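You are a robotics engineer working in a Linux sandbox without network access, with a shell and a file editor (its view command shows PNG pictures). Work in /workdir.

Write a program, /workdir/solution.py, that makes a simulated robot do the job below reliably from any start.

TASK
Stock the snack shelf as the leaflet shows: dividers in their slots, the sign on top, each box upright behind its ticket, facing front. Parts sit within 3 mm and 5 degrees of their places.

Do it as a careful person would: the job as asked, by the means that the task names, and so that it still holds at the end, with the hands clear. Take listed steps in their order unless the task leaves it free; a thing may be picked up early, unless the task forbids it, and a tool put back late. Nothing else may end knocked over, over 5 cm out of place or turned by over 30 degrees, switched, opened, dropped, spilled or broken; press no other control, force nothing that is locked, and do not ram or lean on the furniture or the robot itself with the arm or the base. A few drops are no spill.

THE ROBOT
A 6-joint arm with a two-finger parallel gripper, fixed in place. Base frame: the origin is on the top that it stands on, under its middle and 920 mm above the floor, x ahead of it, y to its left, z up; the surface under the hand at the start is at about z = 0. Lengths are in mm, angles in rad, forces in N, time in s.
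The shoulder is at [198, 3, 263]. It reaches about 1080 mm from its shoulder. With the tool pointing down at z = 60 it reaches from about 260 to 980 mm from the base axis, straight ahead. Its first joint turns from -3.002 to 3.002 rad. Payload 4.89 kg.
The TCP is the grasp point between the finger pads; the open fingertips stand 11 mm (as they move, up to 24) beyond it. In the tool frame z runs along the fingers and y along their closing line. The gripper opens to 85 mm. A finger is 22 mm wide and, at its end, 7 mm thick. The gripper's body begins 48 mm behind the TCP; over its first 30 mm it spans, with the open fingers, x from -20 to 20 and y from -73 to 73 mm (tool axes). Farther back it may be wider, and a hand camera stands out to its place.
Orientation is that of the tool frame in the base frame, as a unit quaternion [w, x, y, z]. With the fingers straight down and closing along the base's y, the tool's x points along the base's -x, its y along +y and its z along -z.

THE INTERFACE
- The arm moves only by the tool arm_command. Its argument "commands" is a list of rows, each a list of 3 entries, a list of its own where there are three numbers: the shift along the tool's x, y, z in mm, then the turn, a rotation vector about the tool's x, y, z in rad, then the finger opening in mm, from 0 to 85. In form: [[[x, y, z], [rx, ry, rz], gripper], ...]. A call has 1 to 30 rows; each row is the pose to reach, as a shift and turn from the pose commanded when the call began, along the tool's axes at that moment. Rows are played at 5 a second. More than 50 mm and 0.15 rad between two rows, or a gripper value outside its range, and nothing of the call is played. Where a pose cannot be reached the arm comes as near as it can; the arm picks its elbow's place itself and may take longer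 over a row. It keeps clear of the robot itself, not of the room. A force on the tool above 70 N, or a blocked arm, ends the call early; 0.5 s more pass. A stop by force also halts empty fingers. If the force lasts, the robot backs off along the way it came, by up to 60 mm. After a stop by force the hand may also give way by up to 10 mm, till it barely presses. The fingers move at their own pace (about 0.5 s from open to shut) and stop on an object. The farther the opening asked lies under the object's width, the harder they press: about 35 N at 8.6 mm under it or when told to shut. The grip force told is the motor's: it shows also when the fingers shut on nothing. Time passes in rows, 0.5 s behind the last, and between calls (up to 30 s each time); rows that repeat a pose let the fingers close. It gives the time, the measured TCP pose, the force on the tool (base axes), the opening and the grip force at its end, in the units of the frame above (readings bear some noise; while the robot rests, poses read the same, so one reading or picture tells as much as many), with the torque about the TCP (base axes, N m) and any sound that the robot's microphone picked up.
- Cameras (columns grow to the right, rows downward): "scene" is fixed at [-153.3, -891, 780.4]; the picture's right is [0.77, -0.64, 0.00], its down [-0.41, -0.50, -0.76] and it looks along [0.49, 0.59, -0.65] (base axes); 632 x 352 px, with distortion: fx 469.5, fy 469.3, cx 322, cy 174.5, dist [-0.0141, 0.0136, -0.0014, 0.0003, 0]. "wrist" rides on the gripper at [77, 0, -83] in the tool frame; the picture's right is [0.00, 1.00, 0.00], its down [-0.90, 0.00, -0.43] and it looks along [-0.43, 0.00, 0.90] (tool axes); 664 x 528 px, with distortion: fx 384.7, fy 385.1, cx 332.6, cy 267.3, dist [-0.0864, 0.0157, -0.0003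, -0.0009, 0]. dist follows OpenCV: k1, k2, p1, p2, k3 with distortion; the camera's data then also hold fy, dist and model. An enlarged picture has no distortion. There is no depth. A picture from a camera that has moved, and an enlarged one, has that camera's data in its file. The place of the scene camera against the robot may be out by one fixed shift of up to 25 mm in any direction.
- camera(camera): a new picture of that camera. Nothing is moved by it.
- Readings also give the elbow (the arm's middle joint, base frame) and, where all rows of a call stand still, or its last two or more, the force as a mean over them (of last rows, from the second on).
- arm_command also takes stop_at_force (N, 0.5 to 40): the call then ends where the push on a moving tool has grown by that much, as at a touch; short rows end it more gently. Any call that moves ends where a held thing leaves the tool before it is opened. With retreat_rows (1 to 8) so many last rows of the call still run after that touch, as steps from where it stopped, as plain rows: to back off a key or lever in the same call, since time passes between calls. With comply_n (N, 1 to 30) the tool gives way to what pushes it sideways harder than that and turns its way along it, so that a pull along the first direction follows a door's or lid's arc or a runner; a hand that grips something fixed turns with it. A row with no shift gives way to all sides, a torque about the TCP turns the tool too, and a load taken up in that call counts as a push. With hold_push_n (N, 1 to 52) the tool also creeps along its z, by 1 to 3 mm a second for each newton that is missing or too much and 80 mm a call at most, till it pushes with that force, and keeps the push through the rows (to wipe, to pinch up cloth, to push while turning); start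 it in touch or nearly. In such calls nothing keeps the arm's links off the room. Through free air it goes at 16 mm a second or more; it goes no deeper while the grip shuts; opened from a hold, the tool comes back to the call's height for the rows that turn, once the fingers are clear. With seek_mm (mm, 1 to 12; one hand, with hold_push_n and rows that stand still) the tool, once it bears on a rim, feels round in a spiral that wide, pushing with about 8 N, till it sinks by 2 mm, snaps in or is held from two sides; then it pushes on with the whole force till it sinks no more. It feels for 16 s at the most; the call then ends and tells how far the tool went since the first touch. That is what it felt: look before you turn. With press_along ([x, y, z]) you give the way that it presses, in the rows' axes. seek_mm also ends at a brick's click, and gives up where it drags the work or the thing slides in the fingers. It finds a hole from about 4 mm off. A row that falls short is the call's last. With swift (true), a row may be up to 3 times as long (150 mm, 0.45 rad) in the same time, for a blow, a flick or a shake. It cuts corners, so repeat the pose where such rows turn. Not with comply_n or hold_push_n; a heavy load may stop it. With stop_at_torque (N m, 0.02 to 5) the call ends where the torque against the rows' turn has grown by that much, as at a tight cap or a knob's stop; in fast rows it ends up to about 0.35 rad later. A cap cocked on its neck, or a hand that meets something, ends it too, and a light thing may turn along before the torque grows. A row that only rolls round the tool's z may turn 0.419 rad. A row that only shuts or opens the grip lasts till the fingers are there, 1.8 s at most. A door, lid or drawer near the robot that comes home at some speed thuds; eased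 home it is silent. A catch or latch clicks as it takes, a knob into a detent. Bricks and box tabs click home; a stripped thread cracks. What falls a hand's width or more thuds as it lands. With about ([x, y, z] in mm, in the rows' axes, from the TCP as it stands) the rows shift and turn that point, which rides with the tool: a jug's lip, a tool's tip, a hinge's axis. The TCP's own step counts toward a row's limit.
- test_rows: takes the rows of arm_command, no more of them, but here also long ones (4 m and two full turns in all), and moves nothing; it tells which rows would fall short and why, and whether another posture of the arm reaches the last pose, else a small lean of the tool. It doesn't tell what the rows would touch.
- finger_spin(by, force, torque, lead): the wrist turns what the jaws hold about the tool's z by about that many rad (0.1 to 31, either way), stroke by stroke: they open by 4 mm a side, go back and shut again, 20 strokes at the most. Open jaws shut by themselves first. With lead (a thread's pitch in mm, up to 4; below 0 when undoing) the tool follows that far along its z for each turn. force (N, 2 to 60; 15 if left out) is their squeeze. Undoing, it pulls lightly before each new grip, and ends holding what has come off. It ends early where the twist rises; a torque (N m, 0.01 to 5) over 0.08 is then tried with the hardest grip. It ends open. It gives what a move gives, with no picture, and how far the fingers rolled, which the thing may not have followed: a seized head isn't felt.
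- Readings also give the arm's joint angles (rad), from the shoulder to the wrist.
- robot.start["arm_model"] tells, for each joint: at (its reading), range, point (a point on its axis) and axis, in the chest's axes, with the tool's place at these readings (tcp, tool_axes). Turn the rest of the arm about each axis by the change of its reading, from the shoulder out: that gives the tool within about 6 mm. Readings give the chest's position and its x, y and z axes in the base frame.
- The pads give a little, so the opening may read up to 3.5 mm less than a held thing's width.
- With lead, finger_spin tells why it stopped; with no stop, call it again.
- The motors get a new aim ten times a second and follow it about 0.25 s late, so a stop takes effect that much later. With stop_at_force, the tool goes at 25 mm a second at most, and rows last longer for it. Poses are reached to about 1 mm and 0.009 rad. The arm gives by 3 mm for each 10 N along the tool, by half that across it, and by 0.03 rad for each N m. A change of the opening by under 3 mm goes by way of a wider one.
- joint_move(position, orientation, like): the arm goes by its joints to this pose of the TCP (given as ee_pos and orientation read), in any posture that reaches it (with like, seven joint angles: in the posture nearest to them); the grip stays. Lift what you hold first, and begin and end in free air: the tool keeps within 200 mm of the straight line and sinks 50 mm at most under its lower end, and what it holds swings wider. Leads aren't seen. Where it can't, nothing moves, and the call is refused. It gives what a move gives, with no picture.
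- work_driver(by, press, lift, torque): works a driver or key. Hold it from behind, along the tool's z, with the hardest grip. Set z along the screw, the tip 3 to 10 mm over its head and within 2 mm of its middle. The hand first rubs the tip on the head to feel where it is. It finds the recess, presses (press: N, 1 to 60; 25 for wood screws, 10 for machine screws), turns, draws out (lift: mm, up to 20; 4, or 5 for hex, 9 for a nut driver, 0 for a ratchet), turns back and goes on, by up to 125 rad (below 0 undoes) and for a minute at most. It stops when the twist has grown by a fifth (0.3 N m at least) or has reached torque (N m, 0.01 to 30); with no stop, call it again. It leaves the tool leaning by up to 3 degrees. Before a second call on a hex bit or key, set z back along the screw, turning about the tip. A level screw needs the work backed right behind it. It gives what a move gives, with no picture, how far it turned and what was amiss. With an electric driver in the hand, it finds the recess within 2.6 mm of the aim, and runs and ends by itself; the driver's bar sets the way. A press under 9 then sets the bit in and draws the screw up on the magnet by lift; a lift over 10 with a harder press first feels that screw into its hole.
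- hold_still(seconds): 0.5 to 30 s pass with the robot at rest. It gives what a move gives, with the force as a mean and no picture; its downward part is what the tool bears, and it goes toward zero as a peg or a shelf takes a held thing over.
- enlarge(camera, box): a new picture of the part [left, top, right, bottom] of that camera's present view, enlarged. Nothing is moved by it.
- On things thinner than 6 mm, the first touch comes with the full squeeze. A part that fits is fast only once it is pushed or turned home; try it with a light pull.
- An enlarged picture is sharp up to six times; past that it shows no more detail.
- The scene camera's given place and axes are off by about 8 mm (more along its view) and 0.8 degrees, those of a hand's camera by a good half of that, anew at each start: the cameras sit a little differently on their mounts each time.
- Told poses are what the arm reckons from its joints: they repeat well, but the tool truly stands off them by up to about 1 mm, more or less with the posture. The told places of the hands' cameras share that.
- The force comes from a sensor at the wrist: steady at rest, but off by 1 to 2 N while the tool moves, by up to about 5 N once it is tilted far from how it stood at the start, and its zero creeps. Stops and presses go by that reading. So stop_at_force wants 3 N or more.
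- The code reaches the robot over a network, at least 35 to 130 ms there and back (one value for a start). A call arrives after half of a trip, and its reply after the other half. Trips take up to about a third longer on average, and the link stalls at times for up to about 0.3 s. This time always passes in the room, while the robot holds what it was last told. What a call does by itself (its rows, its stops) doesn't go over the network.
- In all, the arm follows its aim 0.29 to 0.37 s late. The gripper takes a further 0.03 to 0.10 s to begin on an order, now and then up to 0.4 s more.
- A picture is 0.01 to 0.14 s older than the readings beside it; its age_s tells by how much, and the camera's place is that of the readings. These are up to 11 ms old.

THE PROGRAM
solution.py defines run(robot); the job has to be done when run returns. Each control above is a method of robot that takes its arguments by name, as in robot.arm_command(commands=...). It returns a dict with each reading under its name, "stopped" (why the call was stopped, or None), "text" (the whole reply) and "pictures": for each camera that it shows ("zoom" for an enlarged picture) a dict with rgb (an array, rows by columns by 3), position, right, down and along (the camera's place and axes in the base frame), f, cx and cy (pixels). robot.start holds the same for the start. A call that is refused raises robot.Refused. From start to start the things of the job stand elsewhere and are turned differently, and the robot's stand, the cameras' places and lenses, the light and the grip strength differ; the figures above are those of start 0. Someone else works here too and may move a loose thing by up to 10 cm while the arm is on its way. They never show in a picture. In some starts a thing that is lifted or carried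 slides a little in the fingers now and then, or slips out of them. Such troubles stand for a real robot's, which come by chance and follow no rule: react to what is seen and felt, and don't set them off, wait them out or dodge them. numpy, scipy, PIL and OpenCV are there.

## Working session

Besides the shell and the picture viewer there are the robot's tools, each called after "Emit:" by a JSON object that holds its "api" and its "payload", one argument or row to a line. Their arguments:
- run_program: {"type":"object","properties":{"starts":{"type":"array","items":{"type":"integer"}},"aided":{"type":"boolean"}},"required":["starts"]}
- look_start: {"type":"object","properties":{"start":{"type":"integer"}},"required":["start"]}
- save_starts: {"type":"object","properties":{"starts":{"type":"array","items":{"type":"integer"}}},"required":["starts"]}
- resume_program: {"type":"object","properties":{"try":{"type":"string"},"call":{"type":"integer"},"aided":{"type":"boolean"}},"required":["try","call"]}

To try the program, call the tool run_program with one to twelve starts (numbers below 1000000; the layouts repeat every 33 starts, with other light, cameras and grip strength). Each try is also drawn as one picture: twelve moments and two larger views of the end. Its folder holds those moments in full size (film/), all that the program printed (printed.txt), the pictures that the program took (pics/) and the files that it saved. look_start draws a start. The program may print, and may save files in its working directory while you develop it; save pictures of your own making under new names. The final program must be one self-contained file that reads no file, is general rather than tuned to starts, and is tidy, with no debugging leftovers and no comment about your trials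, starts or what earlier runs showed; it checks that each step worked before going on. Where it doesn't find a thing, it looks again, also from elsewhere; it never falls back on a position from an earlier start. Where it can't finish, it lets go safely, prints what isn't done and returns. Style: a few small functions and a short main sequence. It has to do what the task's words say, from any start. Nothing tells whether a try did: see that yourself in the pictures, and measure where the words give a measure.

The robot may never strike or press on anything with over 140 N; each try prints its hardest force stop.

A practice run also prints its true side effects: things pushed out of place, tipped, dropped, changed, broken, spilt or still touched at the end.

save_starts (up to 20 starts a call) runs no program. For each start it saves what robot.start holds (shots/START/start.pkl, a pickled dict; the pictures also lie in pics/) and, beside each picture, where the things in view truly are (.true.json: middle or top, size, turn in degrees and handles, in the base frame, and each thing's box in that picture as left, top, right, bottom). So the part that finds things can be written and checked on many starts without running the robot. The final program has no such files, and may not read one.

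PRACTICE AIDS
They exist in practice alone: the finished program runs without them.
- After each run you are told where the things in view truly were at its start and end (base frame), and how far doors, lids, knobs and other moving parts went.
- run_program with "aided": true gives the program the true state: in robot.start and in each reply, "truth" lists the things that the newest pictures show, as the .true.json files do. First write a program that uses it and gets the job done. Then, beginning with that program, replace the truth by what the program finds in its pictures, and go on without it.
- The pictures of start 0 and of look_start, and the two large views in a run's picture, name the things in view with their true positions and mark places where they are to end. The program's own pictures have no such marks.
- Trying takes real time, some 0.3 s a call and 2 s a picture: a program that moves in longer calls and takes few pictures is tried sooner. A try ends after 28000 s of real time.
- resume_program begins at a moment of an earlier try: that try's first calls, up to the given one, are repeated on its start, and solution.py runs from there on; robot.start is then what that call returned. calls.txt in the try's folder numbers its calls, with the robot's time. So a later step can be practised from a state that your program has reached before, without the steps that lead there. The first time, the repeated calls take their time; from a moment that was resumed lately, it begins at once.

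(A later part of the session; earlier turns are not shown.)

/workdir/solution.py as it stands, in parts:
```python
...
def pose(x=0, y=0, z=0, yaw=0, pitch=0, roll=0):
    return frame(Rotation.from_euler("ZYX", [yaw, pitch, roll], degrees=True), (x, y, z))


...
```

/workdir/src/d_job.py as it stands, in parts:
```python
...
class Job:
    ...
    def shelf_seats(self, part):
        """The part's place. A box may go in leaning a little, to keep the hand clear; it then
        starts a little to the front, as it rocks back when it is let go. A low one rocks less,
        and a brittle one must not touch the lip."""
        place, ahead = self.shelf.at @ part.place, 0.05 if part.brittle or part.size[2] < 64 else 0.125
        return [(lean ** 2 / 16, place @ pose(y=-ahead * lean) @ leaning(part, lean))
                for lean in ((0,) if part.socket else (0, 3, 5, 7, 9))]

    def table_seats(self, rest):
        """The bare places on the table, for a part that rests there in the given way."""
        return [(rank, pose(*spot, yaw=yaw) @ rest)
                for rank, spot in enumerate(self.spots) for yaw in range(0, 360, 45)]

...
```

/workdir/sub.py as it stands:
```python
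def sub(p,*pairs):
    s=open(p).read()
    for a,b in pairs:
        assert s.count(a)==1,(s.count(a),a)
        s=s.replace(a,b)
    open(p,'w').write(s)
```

```bash
cd /workdir; cat src/d_job.py
```

```text
# ---------------------------------------------------------------- planning

@dataclass
class Plan:
    """How a part is taken and where it is set down."""
    cost: float
    flipped: bool
    span: int               # the part's size between the pads
    grasp: np.ndarray       # the tool's pose in the part's frame
    twin: np.ndarray        # the half turn, if any, by which the part is taken the other way round
    seat: np.ndarray        # the part's pose as it is set down
    final: bool = True      # whether that is its place on the shelf

    def pick(self, part):
        return part.at @ self.twin @ self.grasp


def overhead(x, y, z=340):
    """The tool pose with the camera looking straight down, the fingers leading to the left."""
    return pose(x, y, z, yaw=np.degrees(np.arctan2(y, x)) + 90, pitch=25) @ DOWN


@lru_cache
def grasps(part):
    """Ways to hold a part from above, as (cost, span, tool pose in the part's frame)."""
    width, thickness, _ = part.size
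    grips = [(0, thickness, yaw) for yaw in (0, 180) if thickness < 80]
    grips += [(4, width, yaw) for yaw in (90, 270) if width < (80 if part.fallen else 40)]
    tilts = range(-60, 61, 10) if part.fallen else range(-40, 41, 10)
    shifts, found = (0,) if part.socket and not part.fallen else (0, -12, 12), []
    for (cost, span, yaw), tilt, shift, less in product(grips, tilts, shifts, range(0, 25, 4)):
        sin, cos = np.sin(np.radians(abs(tilt))), np.cos(np.radians(tilt))
        depth = part.depth - less - 11 * sin
        touch = min(38, depth / cos) / 2        # from the fingertips to the middle of the contact
        tool = (pose(yaw=yaw) @ pose(shift, 0, touch * cos - depth, pitch=tilt) @ DOWN
                @ pose(z=touch - fingertip(span)))
        room = distance(part.shape.points, hand_shape(span + 16).faces(tool)).min()
        if (depth > 11 or not less) and room > 6:
            shallow = less / 3 + max(0, 28 - depth) ** 2 / 14
            off_centre = abs(shift) / min(part.pinch, 4)        # its weight turns it in a light pinch
            found.append((cost + abs(tilt / 10) ** 1.5 + off_centre + shallow, span, tool))
    return found


def leaning(part, lean):
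    """A part tipped to its front about its foot."""
    height = part.size[2]
    rise = part.size[1] / 2 * np.sin(np.radians(abs(lean)))
    return pose(z=rise - height, roll=lean) @ pose(z=height)


def plans(part, seats, things):
    """Ways to bring a part to one of the (cost, seat) pairs that the joints and the things
    around allow, roughly the best first."""
    room = lru_cache(None)(lambda span, tool: gap(hand_shape(span), np.frombuffer(tool).reshape(4, 4), things))
    solids = np.vstack([thing.shape.faces(thing.at) for thing in things])
    twins, waiting = [np.eye(4)] + [HALF_TURN] * part.reversible, []
    options = [Plan(cost + extra + 2 * flipped, flipped, span, grasp, twin, seat)
               for (cost, span, grasp), (extra, seat), twin, flipped
               in product(grasps(part), seats, twins, (False, True)) if seat[2] @ grasp[:, 2] < -0.6]
    for number, plan in enumerate(sorted(options, key=lambda one: one.cost)):
        while waiting and waiting[0][0] <= plan.cost:
            yield heappop(waiting)[2]
        ends = plan.pick(part), plan.seat @ plan.grasp
        if all(reachable(tool, plan.flipped, 0.03) for tool in (*ends, raised(ends[0], 60))):
            to_arm = min(arm_room(tool, plan.flipped) for tool in ends)
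            to_things = np.array([room(plan.span, tool.tobytes()) for tool in ends])
            body = np.vstack(hand_shape(plan.span).corners[6:])
            if to_arm > 55 and to_things.min() > 4 and all(
                    apply(tool, body)[:, 2].min() > 16
                    and distance(forearm(tool, plan.flipped), solids).min() > 67 for tool in ends):
                roll = joints(ends[1], plan.flipped)[5] - joints(ends[0], plan.flipped)[5]
                plan.cost += (max(0, 85 - to_arm) / 6 + (np.maximum(12 - to_things, 0) ** 2).sum() / 9
                              + abs(roll) / 4)
                heappush(waiting, (plan.cost, number, plan))
    yield from (plan for _, _, plan in sorted(waiting))


def lookout(part, grasp):
    """The height from which the hand looks at a part."""
    return max(grasp[2, 3] + max(75, 0.6 * part.size[0]), CRUISE + 28)


def hover(part, seat, held, flipped, things):
    """The tool pose above a seat that keeps the part clear of all, even if it has slid down."""
    lift = next(lift for lift in range(10, 400, 5) if gap(part.shape, raised(seat, lift), things) > 10)
    tool = seat @ inv(held)
    return highest(tool, tool[2, 3] + lift + SAG, flipped)


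def routes(start, goal, flipped, moving, things):
    """Clear ways from start to goal, the lowest first: up, across and down. `moving` holds the
    hand and its load as (shape, pose in the tool frame)."""
    hang = max(tool[2, 3] - apply(tool @ on, shape.points)[:, 2].min()
               for tool in (start, goal) for shape, on in moving)
    detours = [None, (pose(yaw=(bearing(start) + bearing(goal)) / 2) @ pose(480))[:2, 3]]
    detours += [thing.at[:2, 3] + facing(thing.at)[:2, :2] @ (-65, side)
                for thing in things if thing.name == "shelf" for side in (-270, 270)]
    for sag in (SAG, 0)[len(moving) == 1:]:
        for z, detour in product(np.arange(CRUISE + hang + sag, CEILING, 20), detours):
            across = [start, goal]
            if detour is not None:
                across.insert(1, pose(*detour - goal[:2, 3]) @ goal)
            across = [highest(tool, z, flipped) for tool in across]
            path = through([start, *across, goal], flipped) or [goal]
            if (min(tool[2, 3] for tool in across) > CRUISE + hang - 15
                    and all(reachable(tool, flipped) for tool in path)
                    and all(gap(shape, raised(tool @ on, -drop), things) > 9
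                            for tool in through(across, flipped, 15)
                            for (shape, on), drop in zip(moving, (0, sag)))):
                yield path


# ---------------------------------------------------------------- the job

class Job:
    def __init__(self, robot):
        self.arm, self.shelf, self.steps = Arm(robot), make_shelf(), make_steps()
        self.parts = sum(self.steps, [])
        self.spots = []                       # bare places on the table
        self.radii = cycle((470, 540, 430))   # each look round the table takes another way
        self.load, self.held = None, None     # the part in the fingers, and its pose in the tool frame
        self.taken = None                     # that pose, and a view, from when a box was taken
        self.span = 0                         # the load's size between the pads

    def things(self, *without):
        """What is known to stand on the table."""
        return [thing for thing in [self.shelf] + self.parts
                if thing.at is not None and thing is not self.load and thing not in without]

    def screens(self, *without):
        """The solids that may hide something from the camera."""
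        faces = [thing.shape.faces(thing.at) for thing in self.things(*without)]
        if self.load and self.load not in without:
            faces.append(self.load.shape.faces(self.arm.tool @ self.held))
        return faces

    def lose(self, part, near):
        """Forget where a part, or the one that it stands in for, is."""
        part = next(one for one in self.parts if one.name == part.name)
        part.stood = part.stood if part.at is None else part.at
        part.at, part.done, part.near = None, False, near[:2, 3]

    def vacant(self, part, where):
        """Whether a part may be at a pose without being, or being in, something else."""
        middle = apply(where, np.array([[0, 0, -part.size[2] / 2]]))
        return gap(part.outline, where, self.things()) > -4 and all(
            distance(middle, faces) > 1 for faces in self.screens(self.shelf))

    # ------------------------------------------------------------ getting about

    def travel(self, *goals):
        """Go to the first of the goals that can be reached."""
        arm = self.arm
        moving = [(hand_shape(round(max(arm.width, arm.opening))), np.eye(4))]
        if self.load:
            moving.append((self.load.shape, self.held))
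        for goal in goals:
            while gap(moving[0][0], goal, self.things()) < 10:
                goal = raised(goal, 10)
            ways = routes(arm.tool, goal, arm.flipped, moving, self.things())
            for path in filter(arm.allows, islice(ways, 8)):
                return arm.play(path)
        raise Trouble("there is no way there")

    def set_wrist(self, flipped):
        """Flip the wrist high above the table, where both postures reach."""
        if flipped != self.arm.flipped:
            self.travel(*(pose(yaw=around) @ pose(450, 0, 340, pitch=-20) @ pose(yaw=yaw) @ DOWN
                          for around in (35, 0, 60) for yaw in (-90, 90)))
            self.arm.flip_wrist()

    # ------------------------------------------------------------ finding things

    def look_from(self, tools, at=None):
        """Views from those of the tool poses that can be reached."""
        self.set_wrist(False)
        self.arm.opening, views = 85, []
        for tool in tools:
            with suppress(Trouble):
                self.travel(tool)
                views.append(self.arm.look(at))
        if not views:
            raise Trouble("there is no way to look at it")
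        return views

    def look_round(self):
        radius, bearings = next(self.radii), np.radians(np.arange(-70, 111, 20))
        return self.look_from([overhead(radius * np.cos(b), radius * np.sin(b)) for b in bearings])

    def look_about(self, centre, at=None):
        """Look down on a place from four sides."""
        middle = pose(yaw=bearing(pose(*centre))) @ pose(np.clip(norm(centre), 420, 500))
        return self.look_from([overhead(*(middle @ pose(x, y + 35))[:2, 3])
                               for x, y in ((-80, -110), (80, -110), (80, 110), (-80, 110))], at)

    def look_at(self, part, grasp, aside=False):
        """Look at a part from above a grasp, or from a little to the side of that."""
        z, shift = lookout(part, grasp), aside * (part.size[2] + 90) / 3
        edge_on = [grasp]
        if abs(grasp[:3, 1] @ part.at[:3, 1]) < 0.7 and not part.fallen:
            edge_on = [pose(*grasp[:3, 3], heading(grasp) + turn) @ DOWN for turn in (90, -90)]
        tools = [highest(tool @ pose(y=y), z, self.arm.flipped) for tool in edge_on for y in {shift, -shift}]
        self.arm.opening = 85 if part.fallen else 60
        self.travel(*sorted(tools, key=lambda tool: abs(norm(tool[:2, 3]) - 420)))
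        return self.arm.look()

    def find_shelf(self, views):
        """Find the shelf, then settle its pose and the camera's from four closer views."""
        shelf = self.shelf
        for guess in search(shelf, views, pose(350), 500, 5, keep=2):
            shelf.at = guess
            close = self.look_from([facing(shelf.at) @ pose(*stand) @ DOWN for stand in
                                    [(30, -40, 250, 90, 0), (70, -100, 250, 0, 20),
                                     (70, 100, 250, 0, 20), (30, 40, 250, -90, 0)]])
            calibrate(shelf, close)
            if fit(shelf.shape, shelf.at, close, np.zeros(6), [1.5])[1] > 0.5:
                return True
            self.arm.mount[:] = np.eye(4)
        shelf.at = None
        return False

    def survey(self):
        """Find the shelf and the parts. The small ones, which hide least, come last."""
        views = next(filter(self.find_shelf, (self.look_round() for _ in range(3))), None)
        if not views:
            raise Trouble("the shelf was not found")
        for view in views:
            view.mask_hand()        # the camera's place is better known by now
        self.spots = bare_spots(self.shelf, views)[:4]
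        for size, alike in groupby(sorted(self.parts, key=lambda p: p.size[::-1], reverse=True),
                                   key=lambda p: p.size):
            alike = list(alike)
            guess = pose(300, 0, TRAY_FLOOR + size[2], yaw=-90)
            for _, where in sightings(alike[0], views, guess, 750, self.screens(), 16 * len(alike)):
                if alike and self.vacant(alike[0], where):
                    alike.pop(0).at = where

    def candidates(self, forms, views, centre, radius):
        """Where a part may be in one of its forms, as (rating, form, pose), the best first."""
        guesses = [(forms[0], self.shelf.at @ forms[0].place, 10)]
        if forms[0].reversible and forms[1:]:
            guesses += [(form, guess, 0) for form, guess in perches(forms[0])]
        for form in forms:
            floors = [2] + [HOLDER_TOP] * (form.fallen and form.socket > 0)
            floors += [tier[1] for tier in TIERS] * (form.size[2] < 10)
            guesses += [(form, pose(*centre, floor + form.size[2]), radius) for floor in floors]
        found = [(rating, form, where) for form, guess, reach in guesses for rating, where
                 in sightings(form, views, guess, reach, self.screens(), 3 + (reach // 70) ** 2, (3, 4, 4))
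                 if self.vacant(form, where)]
        return sorted(found, key=lambda one: -one[0])

    def seek(self, part):
        """Find a part again: round where it was lost, else standing anywhere on the table. Gives
        the part if it stands, else a stand-in for it."""
        for local in (True, False)[part.near is None:]:
            forms = [part] + fallen_forms(part) * local
            views = self.look_about(part.near) if local else self.look_round()
            found = self.candidates(forms, views, *((part.near, 220) if local else ((300, 0), 750)))
            for _, _, rough in found[:2]:
                close = self.look_about(rough[:2, 3], rough[:3, 3])
                for rating, form, where in self.candidates(forms, close, rough[:2, 3], 40)[:1]:
                    if rating > 0.5:
                        form.at = where
                        return form
        raise Trouble("it was not found")

    def track_shelf(self, view):
        """Bring the poses of the shelf and of what it bears up to date; gives how they moved."""
        shelf, others = self.shelf, self.screens(self.shelf)
        where, support = fit(shelf.shape, shelf.at, [view], (2, 2, 0.3, 0, 0, 0.2), (3, 1.5), others)
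        if support < 0.5:
            where, support = max((fit(shelf.shape, start, [view], (3, 3, 0.3, 0, 0, 1), others=others)
                                  for start in search(shelf, [view], shelf.at, 120, 2, turn=30)),
                                 key=lambda one: one[1])
        if support < 0.45:
            raise Trouble("the shelf is not where it was")
        moved = pose(*where[:3, 3], heading(where)) @ inv(shelf.at)
        for thing in [shelf] + [part for part in self.parts if part.done]:
            thing.at = moved @ thing.at
        return moved

    def in_place(self, part, views):
        """Whether views from above show a part in its place."""
        place, others = self.shelf.at @ part.place, self.screens(part)
        if part.socket:
            return any(rating > 0.45 and norm(offset(place, where)) < 7
                       for rating, where in sightings(part, views, place, 4, others, 1, (0.3, 2, 0)))
        where, support = fit_top(part, place, views[-1:], others)
        miss = offset(place, where)
        return support > 0.45 and norm(miss[:2]) < 3.2 and abs(miss[5]) < 5

    # ------------------------------------------------------------ choosing a plan

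    def shelf_seats(self, part):
        """The part's place. A box may go in leaning a little, to keep the hand clear; it then
        starts a little to the front, as it rocks back when it is let go. A low one rocks less,
        and a brittle one must not touch the lip."""
        place, ahead = self.shelf.at @ part.place, 0.05 if part.brittle or part.size[2] < 64 else 0.125
        return [(lean ** 2 / 16, place @ pose(y=-ahead * lean) @ leaning(part, lean))
                for lean in ((0,) if part.socket else (0, 3, 5, 7, 9))]

    def table_seats(self, rest):
        """The bare places on the table, for a part that rests there in the given way."""
        return [(rank, pose(*spot, yaw=yaw) @ rest)
                for rank, spot in enumerate(self.spots) for yaw in range(0, 360, 45)]

    def seats(self, part):
        """Where a part may go next, as (final, seats), the most useful first: to its place or
        turned up on the table, else just out into the open."""
        width, _, height = part.size
        if part.place is None:
            yield False, self.table_seats(pose(z=width / 2, pitch=-90) @ pose(z=height / 2))
        else:
            yield True, self.shelf_seats(part)
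        if part.fallen or not (part.socket or min(norm(self.spots - part.at[:2, 3], axis=1)) < 15):
            yield False, self.table_seats(pose(z=height))

    def workable(self, part, plan):
        """Whether the arm can carry out a plan, with a little to spare toward its base."""
        arm, things, held = self.arm, self.things(part), inv(plan.grasp)
        pick, put = plan.pick(part), plan.seat @ plan.grasp
        over = hover(part, plan.seat, held, plan.flipped, things)
        moving = [(hand_shape(plan.span), np.eye(4)), (part.shape, held)]
        carry = next(routes(pick, over, plan.flipped, moving, things), None)
        if not carry:
            return False
        self.set_wrist(plan.flipped)
        above = highest(pick, lookout(part, pick), arm.flipped)
        fetch = next(routes(arm.tool, above, arm.flipped, [(hand_shape(60), np.eye(4))], things), None)
        inward = pose(*-6 * put[:2, 3] / norm(put[:2, 3]))
        return fetch and arm.allows(fetch + [pick] + carry + [inward @ over, inward @ put])

    def choose(self, part):
        """The best workable plan, to the shelf or else to the table. Among like ones, those that
        need no flip of the wrist go first."""
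        for final, seats in self.seats(part):
            tried = {False: [], True: []}
            for _, band in groupby(plans(part, seats, self.things(part)), lambda one: one.cost // 4):
                for plan in sorted(band, key=lambda one: one.flipped != self.arm.flipped):
                    wrists = np.array([(tool @ pose(60, 0, -160))[:3, 3]
                                       for tool in (plan.pick(part), plan.seat @ plan.grasp)])
                    if all(norm(wrists - others, axis=1).max() > 9 for others in tried[plan.flipped]):
                        if self.workable(part, plan):
                            return replace(plan, final=final)
                        tried[plan.flipped].append(wrists)
        raise Trouble("there is no way to take it")

    # ------------------------------------------------------------ handling

    def approach(self, part):
        """Go above the part, and look until it is where the plan has it."""
        for _ in range(3):
            plan, expected = self.choose(part), part.at
            views = [self.look_at(part, plan.pick(part), aside)
                     for aside in ((True, False) if part.socket else (False,))]
            seen = sightings(part, views, expected, 12, self.screens(part), 2)
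            if part.fallen:
                seen = [one for one in seen if norm(offset(expected, one[1])) < 20]
            if not seen:
                break
            part.at = fit_top(part, seen[0][1], views, self.screens(part), 3 if part.socket else 7.5)[0]
            if norm(offset(expected, part.at)) < 6:
                return plan
        self.lose(part, expected)
        raise Trouble("it is not where it was seen")

    def opening(self, part, span, tool, most):
        """How wide the fingers may open round a part without touching its neighbours."""
        return min(span + np.clip(gap(hand_shape(span), tool, self.things(part)), 5, most), 85)

    def pick(self, part, plan):
        arm, grasp = self.arm, plan.pick(part)
        arm.opening = self.opening(part, plan.span, grasp, 14)
        arm.move(raised(grasp, to=arm.tool[2, 3]), 15)
        if part.size[2] < 10:       # too thin to judge its height by sight: feel for the table
            arm.follow(line(arm.tool, raised(grasp, -6), arm.flipped, 3), stop_at_force=4)
            arm.move(raised(arm.tool, 1.5))
        else:
            arm.move(grasp, 5, stop_at_force=6)
        arm.squeeze(plan.span, part.pinch)
        x, _, z = offset(grasp, arm.tool)[:3]
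        self.load, self.held, self.span = part, pose(-x, 0, -z) @ inv(plan.grasp), plan.span
        self.taken = None if part.skin is None else (self.held, arm.look())
        width = arm.width
        arm.move(raised(arm.tool, 25), 8)
        if arm.width < width - 1.5:
            self.drop()
            raise Trouble("the fingers slid off it")

    def check_hold(self, view):
        """Measure how the load sits in the fingers: it may have slid, or turned at a bump."""
        held, marks = fit_hold(self.load, *self.taken, view) if self.taken else (self.held, 0)
        if marks > 12:
            self.held = held
        elif not self.arm.holding:
            raise Trouble("it left the fingers")

    def plug_in(self, seat):
        """Lower the load into a socket, feeling for it if need be; tells whether it is home."""
        arm, part, goal = self.arm, self.load, seat @ inv(self.held)
        above = lambda: arm.tool[2, 3] - goal[2, 3]
        if not arm.descend(goal, part.socket + 20, 5, 6):
            arm.descend(goal, -13, 2.5, 6)
        for aside in (1.3, -1.3):
            if above() > part.socket + 9:       # a corner may have met a lip of the lane
                arm.move(raised(arm.tool, 2))
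                arm.descend(pose(*aside * self.shelf.at[:3, 1]) @ goal, -13, 2.5, 4)
        for _ in range(3):
            if arm.holding and above() > 4:
                arm.feel_in()
            if not arm.holding or above() < -12:
                return False
            if above() < 4 or arm.held_fast(seat[:3, np.argmin(part.size)]):
                return True
        return False

    def set_down(self, seat):
        """Lower the load until it bears; tells whether it then rests squarely on the seat."""
        arm, goal = self.arm, seat @ inv(self.held)
        if not arm.descend(goal, 50, 5, 4):
            arm.descend(goal, 2 if self.load.brittle else -1 if self.taken else -8, 4, 4)
        self.check_hold(arm.look())
        miss = offset(seat, arm.tool @ self.held)
        return not self.taken or (miss[2] < 5 and abs(miss[4]) < 4)

    def put(self, seat, final):
        """Bring the load over a seat and lower it in. A bump tips it; then try a little aside."""
        arm, part, aside = self.arm, self.load, 0
        lower = self.plug_in if part.socket and (final or not part.fallen) else self.set_down
        for _ in range(4):
            self.travel(hover(part, seat, self.held, arm.flipped, self.things()))
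            view = arm.look()
            self.check_hold(view)
            if final:
                seat = self.track_shelf(view) @ seat
            if lower(seat @ pose(aside)):
                return self.release(self.shelf.at @ part.place if final else seat)
            if self.taken:
                aside += 1.3 * np.sign(offset(seat, arm.tool @ self.held)[4])
        raise Trouble("it does not go in")

    def release(self, rest):
        arm, part = self.arm, self.load
        part.at, self.load = rest, None
        if part.fallen:
            self.lose(part, rest)
        arm.grip(self.opening(part, self.span, arm.tool, 10))
        arm.move(raised(arm.tool, 55), 12)

    def drop(self):
        """Open the fingers on a load that has slipped, or that has nowhere to go."""
        self.lose(self.load, self.arm.tool)
        self.load = None
        self.arm.grip(self.span + 10)

    def verify(self, part, grasp):
        """Look whether the part stands in its place, from a second side if in doubt."""
        part.at, views = self.shelf.at @ part.place, []
        for aside in (False, True):
            views.append(self.look_at(part, grasp, aside))
            if self.in_place(part, views):
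                part.done = True
                return
        self.lose(part, part.at)
        raise Trouble("it is not in its place")

    def stock(self, part):
        """Bring a part to its place, by way of the bare table if it cannot go there as it lies."""
        for _ in range(4):
            form = self.seek(part) if part.at is None else part
            if form is part and norm(offset(self.shelf.at @ part.place, part.at)) < 5:
                part.done = True
                return
            plan = self.approach(form)
            self.pick(form, plan)
            self.put(plan.seat, plan.final)
            if plan.final:
                return self.verify(part, form.at @ plan.grasp)
        raise Trouble("it does not stand up")

    def recover(self):
        """Set down what is still held, and get the hand clear."""
        arm, part = self.arm, self.load
        if part:
            turn = heading(arm.tool @ self.held)
            seats = [pose(*spot, part.size[2], turn) for spot in self.spots]
            for seat in [part.at] * 2 if part.socket and not part.fallen else seats:
                if self.load and arm.holding:
                    with suppress(Trouble):
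                        self.put(seat, final=False)
        if self.load:
            self.drop()
        arm.follow(line(arm.tool, highest(arm.tool, arm.tool[2, 3] + 60, arm.flipped), arm.flipped, 12))

    def withdraw(self):
        """Lift the hand high above the shelf."""
        self.look_from([overhead(*(pose(yaw=bearing(self.shelf.at)) @ pose(420, 35))[:2, 3])])

    def attempt(self, name, action, *arguments):
        """Do something, and recover if it does not work."""
        try:
            action(*arguments)
        except Trouble as trouble:
            print(f"{name}: {trouble}")
            with suppress(Trouble):
                self.recover()


def run(robot):
    job = Job(robot)
    job.attempt("survey", job.survey)
    if job.spots:
        for step in job.steps:
            for _, part, _ in product(range(2), step, range(2)):    # two rounds of two tries each
                if not part.done:
                    job.attempt(part.name, job.stock, part)
        job.attempt("withdrawal", job.withdraw)
    left = [part.name for part in job.parts if not part.done]
    print("Not done: " + ", ".join(left) if left else "The shelf is stocked.")
```

```bash
cd /workdir; sed -n 135,250p solution.py
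```

```text
@dataclass(eq=False)
class Thing:
    name: str
    shape: Shape
    size: tuple                                   # width, thickness, height
    outline: Shape                                # the edges that show while it stands
    top: Shape = None                             # those of them that tell its place best
    skin: np.ndarray = None                       # points in print that show between the fingers
    paint: list = field(default_factory=list)     # (colour, weight, points)
    lettering: np.ndarray = None                  # points in print that a half turn would miss
    place: np.ndarray = None                      # where it belongs, in the shelf's frame
    socket: float = 0                             # how deep it plugs in there
    reversible: bool = False                      # whether it may go in either way round
    pinch: float = 7                              # how far under its size the fingers shut
    depth: float = 0                              # how far they should reach down its sides
    fallen: bool = False                          # whether it stands in for a part on its side
    at: np.ndarray = None                         # where it was last seen
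    stood: np.ndarray = None                      # the same, kept when it is lost from sight
    near: np.ndarray = None                       # where it was lost from sight
    done: bool = False

    @property
    def brittle(self):
        """Whether a bump would crack it while it is held."""
        return self.pinch < 2


def make_shelf():
    end, wall = INNER_END, [(-76.3, 0), (76.3, 0), (76.3, 112), (-1.4, 112), (-76.3, 50)]
    prisms = [(-end - 5, -end, wall), (end, end + 5, wall)]
    for y, floor, slots, _ in TIERS:
        prisms += [block(-end, end, y - 21.8, y - 18, 0, floor + 12),
                   block(-end, end, y + 18, y + 21.8, 0, floor + 12),
                   block(-end, end, y - 18, y + 18, 0, floor)]
        prisms += [block(x - 2.3, x + 2.3, y - 18, y + 18, floor - 0.5, floor) for x in slots]
    for x in (-70, 70):
        prisms += [block(x - a, x + a, SOCKET_Y - b, SOCKET_Y + b, low, SOCKET_TOP)
                   for a, b, low in ((9.8, 5.2, 0), (6.8, 2.3, SOCKET_TOP - 0.5))]
    shape = Shape(prisms, spacing=5)
    return Thing("shelf", shape, (406, 153, 0), shape)


def make_divider(name, x, y, floor):
    around = [patch(-15, 15, 6, 8), patch(-15, 15, -8, -6),
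              patch(20, 28, -2, 2), patch(-28, -20, -2, 2)]
    paint = [(WHITE, 1, patch(-15, 15, -1, 1)), (WHITE, -1, np.vstack(around))]
    whole, upper = (Shape([block(-17, 17, -2, 2, -z, 0)], 1.4, plain=True) for z in (52, 52 - SLOT_DEPTH))
    return Thing(name, whole, (34, 4, 52), upper, upper, None, paint, socket=SLOT_DEPTH, depth=32,
                 place=pose(x, y, floor - SLOT_DEPTH + 52, yaw=90), reversible=True)


def make_sign():
    whole, upper = (Shape([block(-100, 100, -2, 2, -50, 0), block(-76, -64, -2, 2, -z, -50),
                           block(64, 76, -2, 2, -z, -50)], 2) for z in (145, 145 - SOCKET_DEPTH))
    paint = [(WHITE, 1, patch(-98, 98, -1, 1)),
             (WHITE, -0.7, np.vstack([patch(-98, 98, 5, 7), patch(-98, 98, -7, -5)]))]
    return Thing("sign", whole, (200, 4, 145), upper, upper, None, paint, socket=SOCKET_DEPTH, depth=46,
                 place=pose(0, SOCKET_Y, SOCKET_TOP - SOCKET_DEPTH + 145))


def make_box(name, width, height, hue, saturation, side, pinch, x, y, floor):
    """On a coloured lid the date label and the fold of the flap show as edges."""
    half, label = width / 2 - 0.4, sorted((0.088 * width * side, 0.459 * width * side))
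    plain = patch(2 - half, half - 2, -13, -6)
    folds, labels, paint = (-14.6, 14.6), [], [(WHITE, 1, plain)]
    if saturation:
        folds, labels = (-14.6, -12.4, 14.6), [block(*label, -3.5, 9.9, -0.5, 0)]
        paint = [((hue, saturation), 0.7, plain),
                 (WHITE, 0.3, patch(label[0] + 1, label[1] - 1, -2, 9))]
    panels = [block(-half, half, a, b, -height, 0) for a, b in zip(folds, folds[1:])]
    whole = Shape([block(-half, half, -15, 15, -height, 0)])
    skin = np.vstack([patch(2 - half, half - 2, -11, 11)]
                     + [patch(x, x, -11, 11, 3 - height, -3) for x in (-half, half)])
    return Thing(name, whole, (width, 30, height), Shape(panels + labels, 2.5),
                 Shape([block(-half, half, -14.6, 14.6, -0.5, 0)] + labels, 1.5), skin, paint,
                 patch(6 - half, half - 6, 2.2, 4.4),
                 place=pose(x, y, floor + height), pinch=pinch, depth=40)


@lru_cache
def fallen_forms(part):
    """Stand-ins for a part that lies on another side. Turning their x axis up stands the part
    up, or brings it a quarter turn nearer to that."""
    (x, y, z), (width, _, height), forms = np.eye(3), part.size, []
    sides = [(y, z if width < 80 else x), (x, z)] + [(-z, x)] * (not part.socket)
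    for up, new_up in sides * (width < 100):
        axes = np.array([new_up, np.cross(up, new_up), up]).T
        a, b, c = size = tuple(int(side) for side in part.size @ abs(axes))
        inside = pose(z=-height / 2) @ frame(Rotation.from_matrix(axes), up * c / 2)
        shape = Shape([block(-a / 2, a / 2, -b / 2, b / 2, -c, 0)], 2)
        paint = [(part.paint[0][0], 1, patch(1 - a / 2, a / 2 - 1, 1 - b / 2, b / 2 - 1))]
        form = Thing(part.name, shape, size, shape, shape, None, paint, pinch=part.pinch,
                     depth=min(c - 1, 40), socket=part.socket, reversible=part.reversible, fallen=True)
        if part.socket:
            form.place = part.place @ inside
            beside = [patch(-a / 2, a / 2, y, y + 2) for y in (-b / 2 - 6, b / 2 + 4)]
            paint.append((WHITE, -0.5, np.vstack(beside)))
        else:
            form.lettering = apply(inv(inside), patch(6 - width / 2, width / 2 - 6, -4, 4))
        forms.append(form)
    return forms


def perches(part):
    """Stand-ins for a divider that has stuck askew where it stood, each with a rough pose."""
    width, _, height = part.size
    form = replace(part, outline=part.shape, top=part.shape, paint=part.paint[:1], fallen=True)
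    for angle, x, z in product((-60, -45, -30, -15, 15, 30, 45, 60), (-7, 0, 7), (0, 7)):
        middle = (height * np.cos(np.radians(angle)) + width * np.sin(np.radians(abs(angle)))) / 2
        yield form, part.stood @ pose(x, 0, z + middle - height, pitch=angle) @ pose(z=height / 2)


def make_steps():
    """The parts of each of the leaflet's steps."""
    dividers, boxes = [], []
```

```bash
cd /workdir; python3 - <<'EOF'
from sub import sub
sub('src/d_job.py', ('''        width, _, height = part.size
        if part.place is None:
            yield False, self.table_seats(pose(z=width / 2, pitch=-90) @ pose(z=height / 2))
        else:
            yield True, self.shelf_seats(part)
''','''        width, thickness, height = part.size
        if part.place is not None:
            yield True, self.shelf_seats(part)
        if part.fallen and (part.place is None or width > height > thickness):
            yield False, self.table_seats(pose(z=width / 2, pitch=-90) @ pose(z=height / 2))
'''))
EOF
./build.sh final; python3 -c "import solution; print('ok')"; python3 -m pyflakes solution.py 2>/dev/null; grep -n -i "debug\|TEST\|truth\|open(" solution.py; cp solution.py tmp/final_b.py; rm -rf tmp/src_v11; cp -r src tmp/src_v11; nproc
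```

```text
1288 solution.py
ok
695:            if "every row" not in self.call("test_rows", commands=rows)["text"]:
2
```

Emit:
{"api": "run_program", "payload": {
  "starts": [243,244,245,246]
}}

```text
start 243: the program ran to its end; ended at 799 s after 505 calls; force stops 0; side effects: none; picture: runs/076_start243/film.png
truly, at the start (base frame, mm): stepped snack shelf middle [340.0, 30.0, 56.0], turned -90.0 degrees; gummy box middle [275.0, 466.0, 34.0], turned -9.0 degrees; shelf divider middle [250.0, 407.0, 30.0], turned -99.0 degrees; mint box middle [313.0, 345.0, 39.0], turned -98.0 degrees; shelf divider middle [246.0, 377.0, 30.0], turned -99.0 degrees; toffee box middle [384.0, 333.0, 37.0], turned -97.0 degrees; shelf divider middle [291.0, -307.0, 30.0], turned -89.0 degrees; fig roll box middle [363.0, -255.0, 41.0], turned -92.0 degrees; shelf divider middle [291.0, -277.0, 30.0], turned -89.0 degrees; almond box middle [364.0, -369.0, 38.0], turned -88.0 degrees; pretzel box middle [403.0, 446.0, 54.0], turned -100.0 degrees; shelf divider middle [241.0, 348.0, 30.0], turned -99.0 degrees; wafer box middle [332.0, 457.0, 52.0], turned -102.0 degrees; shelf divider middle [236.0, 318.0, 30.0], turned -99.0 degrees; cocoa box middle [436.0, -368.0, 56.0], turned -87.0 degrees; shelf divider middle [291.0, -247.0, 30.0], turned -89.0 degrees
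truly, at the end (base frame, mm): stepped snack shelf middle [340.0, 30.0, 56.0], turned -90.0 degrees; gummy box middle [285.0, 199.0, 52.0], turned -90.0 degrees; shelf divider middle [285.0, -90.0, 34.0], turned 90.0 degrees; mint box middle [286.0, 125.0, 57.0], turned -91.0 degrees; shelf divider middle [287.0, 168.0, 34.0], turned -90.0 degrees; toffee box middle [285.0, 44.0, 55.0], turned -91.0 degrees; shelf divider middle [285.0, 82.0, 34.0], turned -90.0 degrees; fig roll box middle [283.0, -41.0, 59.0], turned -90.0 degrees; shelf divider middle [360.0, -22.0, 90.0], turned -90.0 degrees; almond box middle [284.0, -130.0, 56.0], turned -90.0 degrees; pretzel box middle [362.0, 181.0, 128.0], turned -91.0 degrees; shelf divider middle [359.0, -84.0, 90.0], turned 90.0 degrees; wafer box middle [360.0, 95.0, 126.0], turned -91.0 degrees; shelf divider middle [285.0, 6.0, 34.0], turned -90.0 degrees; cocoa box middle [361.0, 18.0, 130.0], turned -91.0 degrees; shelf divider middle [360.0, 59.0, 90.0], turned -90.0 degrees
The shelf is stocked.

start 244: the program ran to its end; ended at 757 s after 473 calls; force stops 0; side effects: none; picture: runs/076_start244/film.png
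truly, at the start (base frame, mm): stepped snack shelf middle [369.0, -22.0, 56.0], turned -94.0 degrees; shelf divider middle [231.0, 327.0, 30.0], turned -79.0 degrees; mint box middle [311.0, 290.0, 39.0], turned -78.0 degrees; shelf divider middle [236.0, 297.0, 30.0], turned -79.0 degrees; toffee box middle [382.0, 304.0, 37.0], turned -77.0 degrees; shelf divider middle [279.0, -362.0, 30.0], turned -89.0 degrees; fig roll box middle [351.0, -310.0, 41.0], turned -92.0 degrees; shelf divider middle [279.0, -332.0, 30.0], turned -89.0 degrees; almond box middle [352.0, -424.0, 38.0], turned -88.0 degrees; pretzel box middle [381.0, 406.0, 54.0], turned -84.0 degrees; shelf divider middle [242.0, 268.0, 30.0], turned -79.0 degrees; wafer box middle [289.0, 402.0, 52.0], turned -82.0 degrees; shelf divider middle [248.0, 238.0, 30.0], turned -79.0 degrees; cocoa box middle [424.0, -423.0, 56.0], turned -87.0 degrees; shelf divider middle [279.0, -302.0, 30.0], turned -89.0 degrees; oat box middle [278.0, -420.0, 50.0], turned 12.0 degrees
truly, at the end (base frame, mm): stepped snack shelf middle [369.0, -22.0, 56.0], turned -94.0 degrees; gummy box middle [328.0, 151.0, 52.0], turned -94.0 degrees; shelf divider middle [231.0, 326.0, 30.0], turned -79.0 degrees; mint box middle [321.0, 76.0, 57.0], turned -94.0 degrees; shelf divider middle [312.0, -41.0, 34.0], turned -94.0 degrees; toffee box middle [315.0, -3.0, 55.0], turned -94.0 degrees; shelf divider middle [387.0, -75.0, 90.0], turned -94.0 degrees; fig roll box middle [309.0, -90.0, 59.0], turned -94.0 degrees; shelf divider middle [398.0, 80.0, 90.0], turned -94.0 degrees; almond box middle [303.0, -177.0, 56.0], turned -95.0 degrees; pretzel box middle [401.0, 128.0, 128.0], turned -94.0 degrees; shelf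 divider middle [318.0, 33.0, 34.0], turned -94.0 degrees; wafer box middle [396.0, 44.0, 126.0], turned -94.0 degrees; shelf divider middle [326.0, 120.0, 34.0], turned -94.0 degrees; cocoa box middle [389.0, -34.0, 130.0], turned -94.0 degrees; shelf divider middle [393.0, 6.0, 90.0], turned -94.0 degrees
front divider 4: there is no way to take it
front divider 4: there is no way to take it
front divider 4: there is no way to take it
front divider 4: there is no way to take it
Not done: front divider 4

start 245: the program ran to its end; ended at 777 s after 526 calls; force stops 0; side effects: none; picture: runs/076_start245/film.png
truly, at the start (base frame, mm): stepped snack shelf middle [345.0, 28.0, 56.0], turned -85.0 degrees; gummy box middle [268.0, 432.0, 34.0], turned 164.0 degrees; shelf divider middle [270.0, 380.0, 30.0], turned -94.0 degrees; mint box middle [339.0, 325.0, 39.0], turned -93.0 degrees; shelf divider middle [268.0, 351.0, 30.0], turned -94.0 degrees; toffee box middle [410.0, 320.0, 37.0], turned -92.0 degrees; shelf divider middle [279.0, -338.0, 30.0], turned -93.0 degrees; fig roll box middle [335.0, -306.0, 41.0], turned 86.0 degrees; shelf divider middle [280.0, -308.0, 30.0], turned -93.0 degrees; almond box middle [348.0, -405.0, 38.0], turned -92.0 degrees; pretzel box middle [418.0, 434.0, 54.0], turned -95.0 degrees; shelf divider middle [266.0, 321.0, 30.0], turned -94.0 degrees; wafer box middle [346.0, 439.0, 52.0], turned -97.0 degrees; shelf divider middle [264.0, 291.0, 30.0], turned -94.0 degrees; cocoa box middle [419.0, -408.0, 56.0], turned -91.0 degrees; shelf divider middle [282.0, -278.0, 30.0], turned -93.0 degrees
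truly, at the end (base frame, mm): stepped snack shelf middle [345.0, 28.0, 56.0], turned -85.0 degrees; gummy box middle [275.0, 192.0, 52.0], turned -86.0 degrees; shelf divider middle [357.0, 133.0, 90.0], turned -85.0 degrees; mint box middle [283.0, 119.0, 57.0], turned -85.0 degrees; shelf divider middle [376.0, -84.0, 90.0], turned -85.0 degrees; toffee box middle [288.0, 37.0, 55.0], turned -85.0 degrees; shelf divider middle [370.0, -22.0, 90.0], turned -85.0 degrees; fig roll box middle [297.0, -47.0, 59.0], turned -85.0 degrees; shelf divider middle [362.0, 59.0, 90.0], turned -85.0 degrees; almond box middle [305.0, -136.0, 56.0], turned -85.0 degrees; pretzel box middle [351.0, 181.0, 128.0], turned -85.0 degrees; shelf divider middle [301.0, -97.0, 34.0], turned 95.0 degrees; wafer box middle [360.0, 95.0, 126.0], turned -85.0 degrees; shelf divider middle [279.0, 160.0, 34.0], turned -85.0 degrees; cocoa box middle [366.0, 18.0, 130.0], turned -85.0 degrees; shelf divider middle [293.0, -1.0, 34.0], turned -85.0 degrees
The shelf is stocked.

start 246: the program ran to its end; ended at 832 s after 520 calls; force stops 0; side effects: none; picture: runs/076_start246/film.png
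truly, at the start (base frame, mm): stepped snack shelf middle [350.0, -30.0, 56.0], turned -92.0 degrees; gummy box middle [316.0, 382.0, 34.0], turned 77.0 degrees; shelf divider middle [313.0, 322.0, 30.0], turned -87.0 degrees; mint box middle [387.0, 275.0, 39.0], turned -86.0 degrees; shelf divider middle [314.0, 292.0, 30.0], turned -87.0 degrees; toffee box middle [459.0, 279.0, 37.0], turned -85.0 degrees; shelf divider middle [271.0, -406.0, 30.0], turned -91.0 degrees; fig roll box middle [344.0, -356.0, 41.0], turned -94.0 degrees; shelf divider middle [271.0, -376.0, 30.0], turned -91.0 degrees; almond box middle [342.0, -470.0, 38.0], turned -90.0 degrees; pretzel box middle [453.0, 393.0, 54.0], turned -88.0 degrees; shelf divider middle [316.0, 262.0, 30.0], turned -87.0 degrees; wafer box middle [381.0, 389.0, 52.0], turned -90.0 degrees; shelf divider middle [317.0, 232.0, 30.0], turned -87.0 degrees; cocoa box middle [414.0, -471.0, 56.0], turned -89.0 degrees; shelf divider middle [272.0, -346.0, 30.0], turned -91.0 degrees
truly, at the end (base frame, mm): stepped snack shelf middle [350.0, -30.0, 56.0], turned -92.0 degrees; gummy box middle [302.0, 140.0, 52.0], turned -92.0 degrees; shelf divider middle [300.0, 109.0, 34.0], turned -92.0 degrees; mint box middle [299.0, 68.0, 57.0], turned -92.0 degrees; shelf divider middle [297.0, 23.0, 34.0], turned -92.0 degrees; toffee box middle [297.0, -15.0, 55.0], turned -92.0 degrees; shelf divider middle [374.0, 73.0, 90.0], turned -92.0 degrees; fig roll box middle [292.0, -100.0, 59.0], turned -92.0 degrees; shelf divider middle [372.0, -2.0, 90.0], turned -92.0 degrees; almond box middle [290.0, -188.0, 56.0], turned -92.0 degrees; pretzel box middle [376.0, 120.0, 128.0], turned -93.0 degrees; shelf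 divider middle [295.0, -52.0, 34.0], turned -92.0 degrees; wafer box middle [373.0, 35.0, 126.0], turned -92.0 degrees; shelf divider middle [292.0, -148.0, 34.0], turned 87.0 degrees; cocoa box middle [371.0, -42.0, 130.0], turned -92.0 degrees; shelf divider middle [368.0, -82.0, 90.0], turned -92.0 degrees
The shelf is stocked.
```

```bash
cd /workdir; ls runs/076_start244 runs/076_start244/pics | head -30; head -60 runs/076_start244/calls.txt | cut -c1-140; ls -la --time-style=full-iso runs/076_start24*/printed.txt; ls runs | grep -E "start(13|46|79|112|145|178|211)$"; cat sim.py | head -60
```

```text
runs/076_start244:
calls.txt
film
film.png
pics
printed.txt
solution.py

runs/076_start244/pics:
000_scene.json
000_scene.png
000_wrist.json
000_wrist.png
003_wrist.json
003_wrist.png
007_wrist.json
007_wrist.png
010_wrist.json
010_wrist.png
013_wrist.json
013_wrist.png
017_wrist.json
017_wrist.png
020_wrist.json
020_wrist.png
023_wrist.json
023_wrist.png
027_wrist.json
027_wrist.png
030_wrist.json
1 0.1 s test_rows
2 3.2 s arm_command
3 3.3 s camera
4 3.5 s test_rows
5 5.3 s arm_command
6 5.4 s camera
7 5.5 s test_rows
8 7.4 s arm_command
9 7.5 s camera
10 7.7 s test_rows
11 9.5 s arm_command
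12 9.6 s camera
13 9.8 s test_rows
14 11.6 s arm_command
15 11.7 s camera
16 11.9 s test_rows
17 13.7 s arm_command
18 13.8 s camera
19 14.0 s test_rows
20 15.8 s arm_command
21 15.9 s camera
22 16.1 s test_rows
23 17.9 s arm_command
24 18.0 s camera
25 18.2 s test_rows
26 20.1 s arm_command
27 20.2 s camera
28 20.4 s test_rows
29 22.2 s arm_command
30 22.3 s camera
31 27.5 s test_rows
32 27.6 s test_rows
33 33.4 s arm_command
34 33.6 s camera
35 33.7 s test_rows
36 38.0 s arm_command
37 38.1 s camera
38 38.2 s test_rows
39 40.3 s arm_command
40 40.4 s camera
41 40.6 s test_rows
42 44.8 s arm_command
43 44.9 s camera
44 75.0 s test_rows
45 75.2 s test_rows
46 75.3 s test_rows
47 79.2 s arm_command
48 79.3 s camera
49 79.4 s test_rows
50 80.9 s arm_command
51 81.0 s camera
52 82.5 s arm_command
53 87.3 s arm_command
54 89.0 s arm_command
55 90.8 s arm_command
56 91.0 s test_rows
57 95.5 s arm_command
58 95.6 s camera
59 98.1 s arm_command
60 102.1 s arm_command
-rw-r--r-- 1 agent agent  22 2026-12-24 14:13:33.484502553 +0000 runs/076_start243/printed.txt
-rw-r--r-- 1 agent agent 202 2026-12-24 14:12:05.476498841 +0000 runs/076_start244/printed.txt
-rw-r--r-- 1 agent agent  22 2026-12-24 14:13:30.584502431 +0000 runs/076_start245/printed.txt
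-rw-r--r-- 1 agent agent  22 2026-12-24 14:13:51.352503307 +0000 runs/076_start246/printed.txt
018_start13
024_start13
064_start145
"""offline kinematic rehearsal of the planner on the saved worlds"""
from lib import *
import pickle,sys
def rehearse(s):
    S,P=pickle.load(open(f'tmp/world{s}.pkl','rb'))
    class R: pass
    r=R();r.start=survey(s)[0]['state'];r.arm_command=lambda **k:dict(r.start,grasp_force=22);job=Job(r);job.shelf.at=S;arm=job.arm
    for p,a in zip(job.parts,P): p.at=a
    arm.allows=lambda p:all(arm_room(t,arm.flipped)>70 for t in p)
    def follow(path,**k): arm.tool=path[-1];arm.width=max(arm.opening,job.span if job.load else 0)
    arm.follow=follow
    def flip(): arm.flipped=not arm.flipped
    arm.flip_wrist=flip;arm.look=lambda:None
    arm.tool=overhead(470,0);out=[]
    for p in job.parts:
        t0=time.time()
        if p.at is None: p.at=S@p.place;out.append(p.name[:3]+':unseen');continue
        try:
            st='plan';plan=job.choose(p);st='look'
            for a in (True,False)[not p.socket:]: job.look_at(p,plan.pick(p),a)
            arm.tool=raised(plan.pick(p),25);job.load,job.held=p,inv(plan.grasp);job.span=arm.opening=arm.width=plan.span
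            st='carry';job.travel(hover(p,plan.seat,job.held,arm.flipped,job.things()));arm.tool=plan.seat@plan.grasp
            job.release(S@p.place);st='verify';job.look_at(p,p.at@plan.grasp)
            tip=apply(plan.grasp,np.array([0,0,fingertip(plan.span)]));tl=np.degrees(np.arccos(-plan.grasp[2,2]));lean=round(np.degrees(np.arccos(min(1,plan.seat[2,2]))))
            out.append('%s:%sd%.0f%s%s'%(p.name[:3],'F'*plan.flipped+'W'*(plan.span!=p.size[1]),-tip[2],'t%.0f'%tl if abs(tl)>1 else '','l%d'%lean if lean else '')+('(%.0fs)'%(time.time()-t0) if time.time()-t0>4 else ''))
        except Trouble as e:
            out.append('**%s:%s r=%.0f %.0fs**'%(p.name[:3],st,norm(p.at[:2,3]),time.time()-t0));job.load=None;arm.tool=raised(arm.tool,to=200)
        p.at=S@p.place
    print(s,'(%.0f,%.0f)'%tuple(S[:2,3]),*out,flush=True)
for s in eval(sys.argv[1]): rehearse(s)
```

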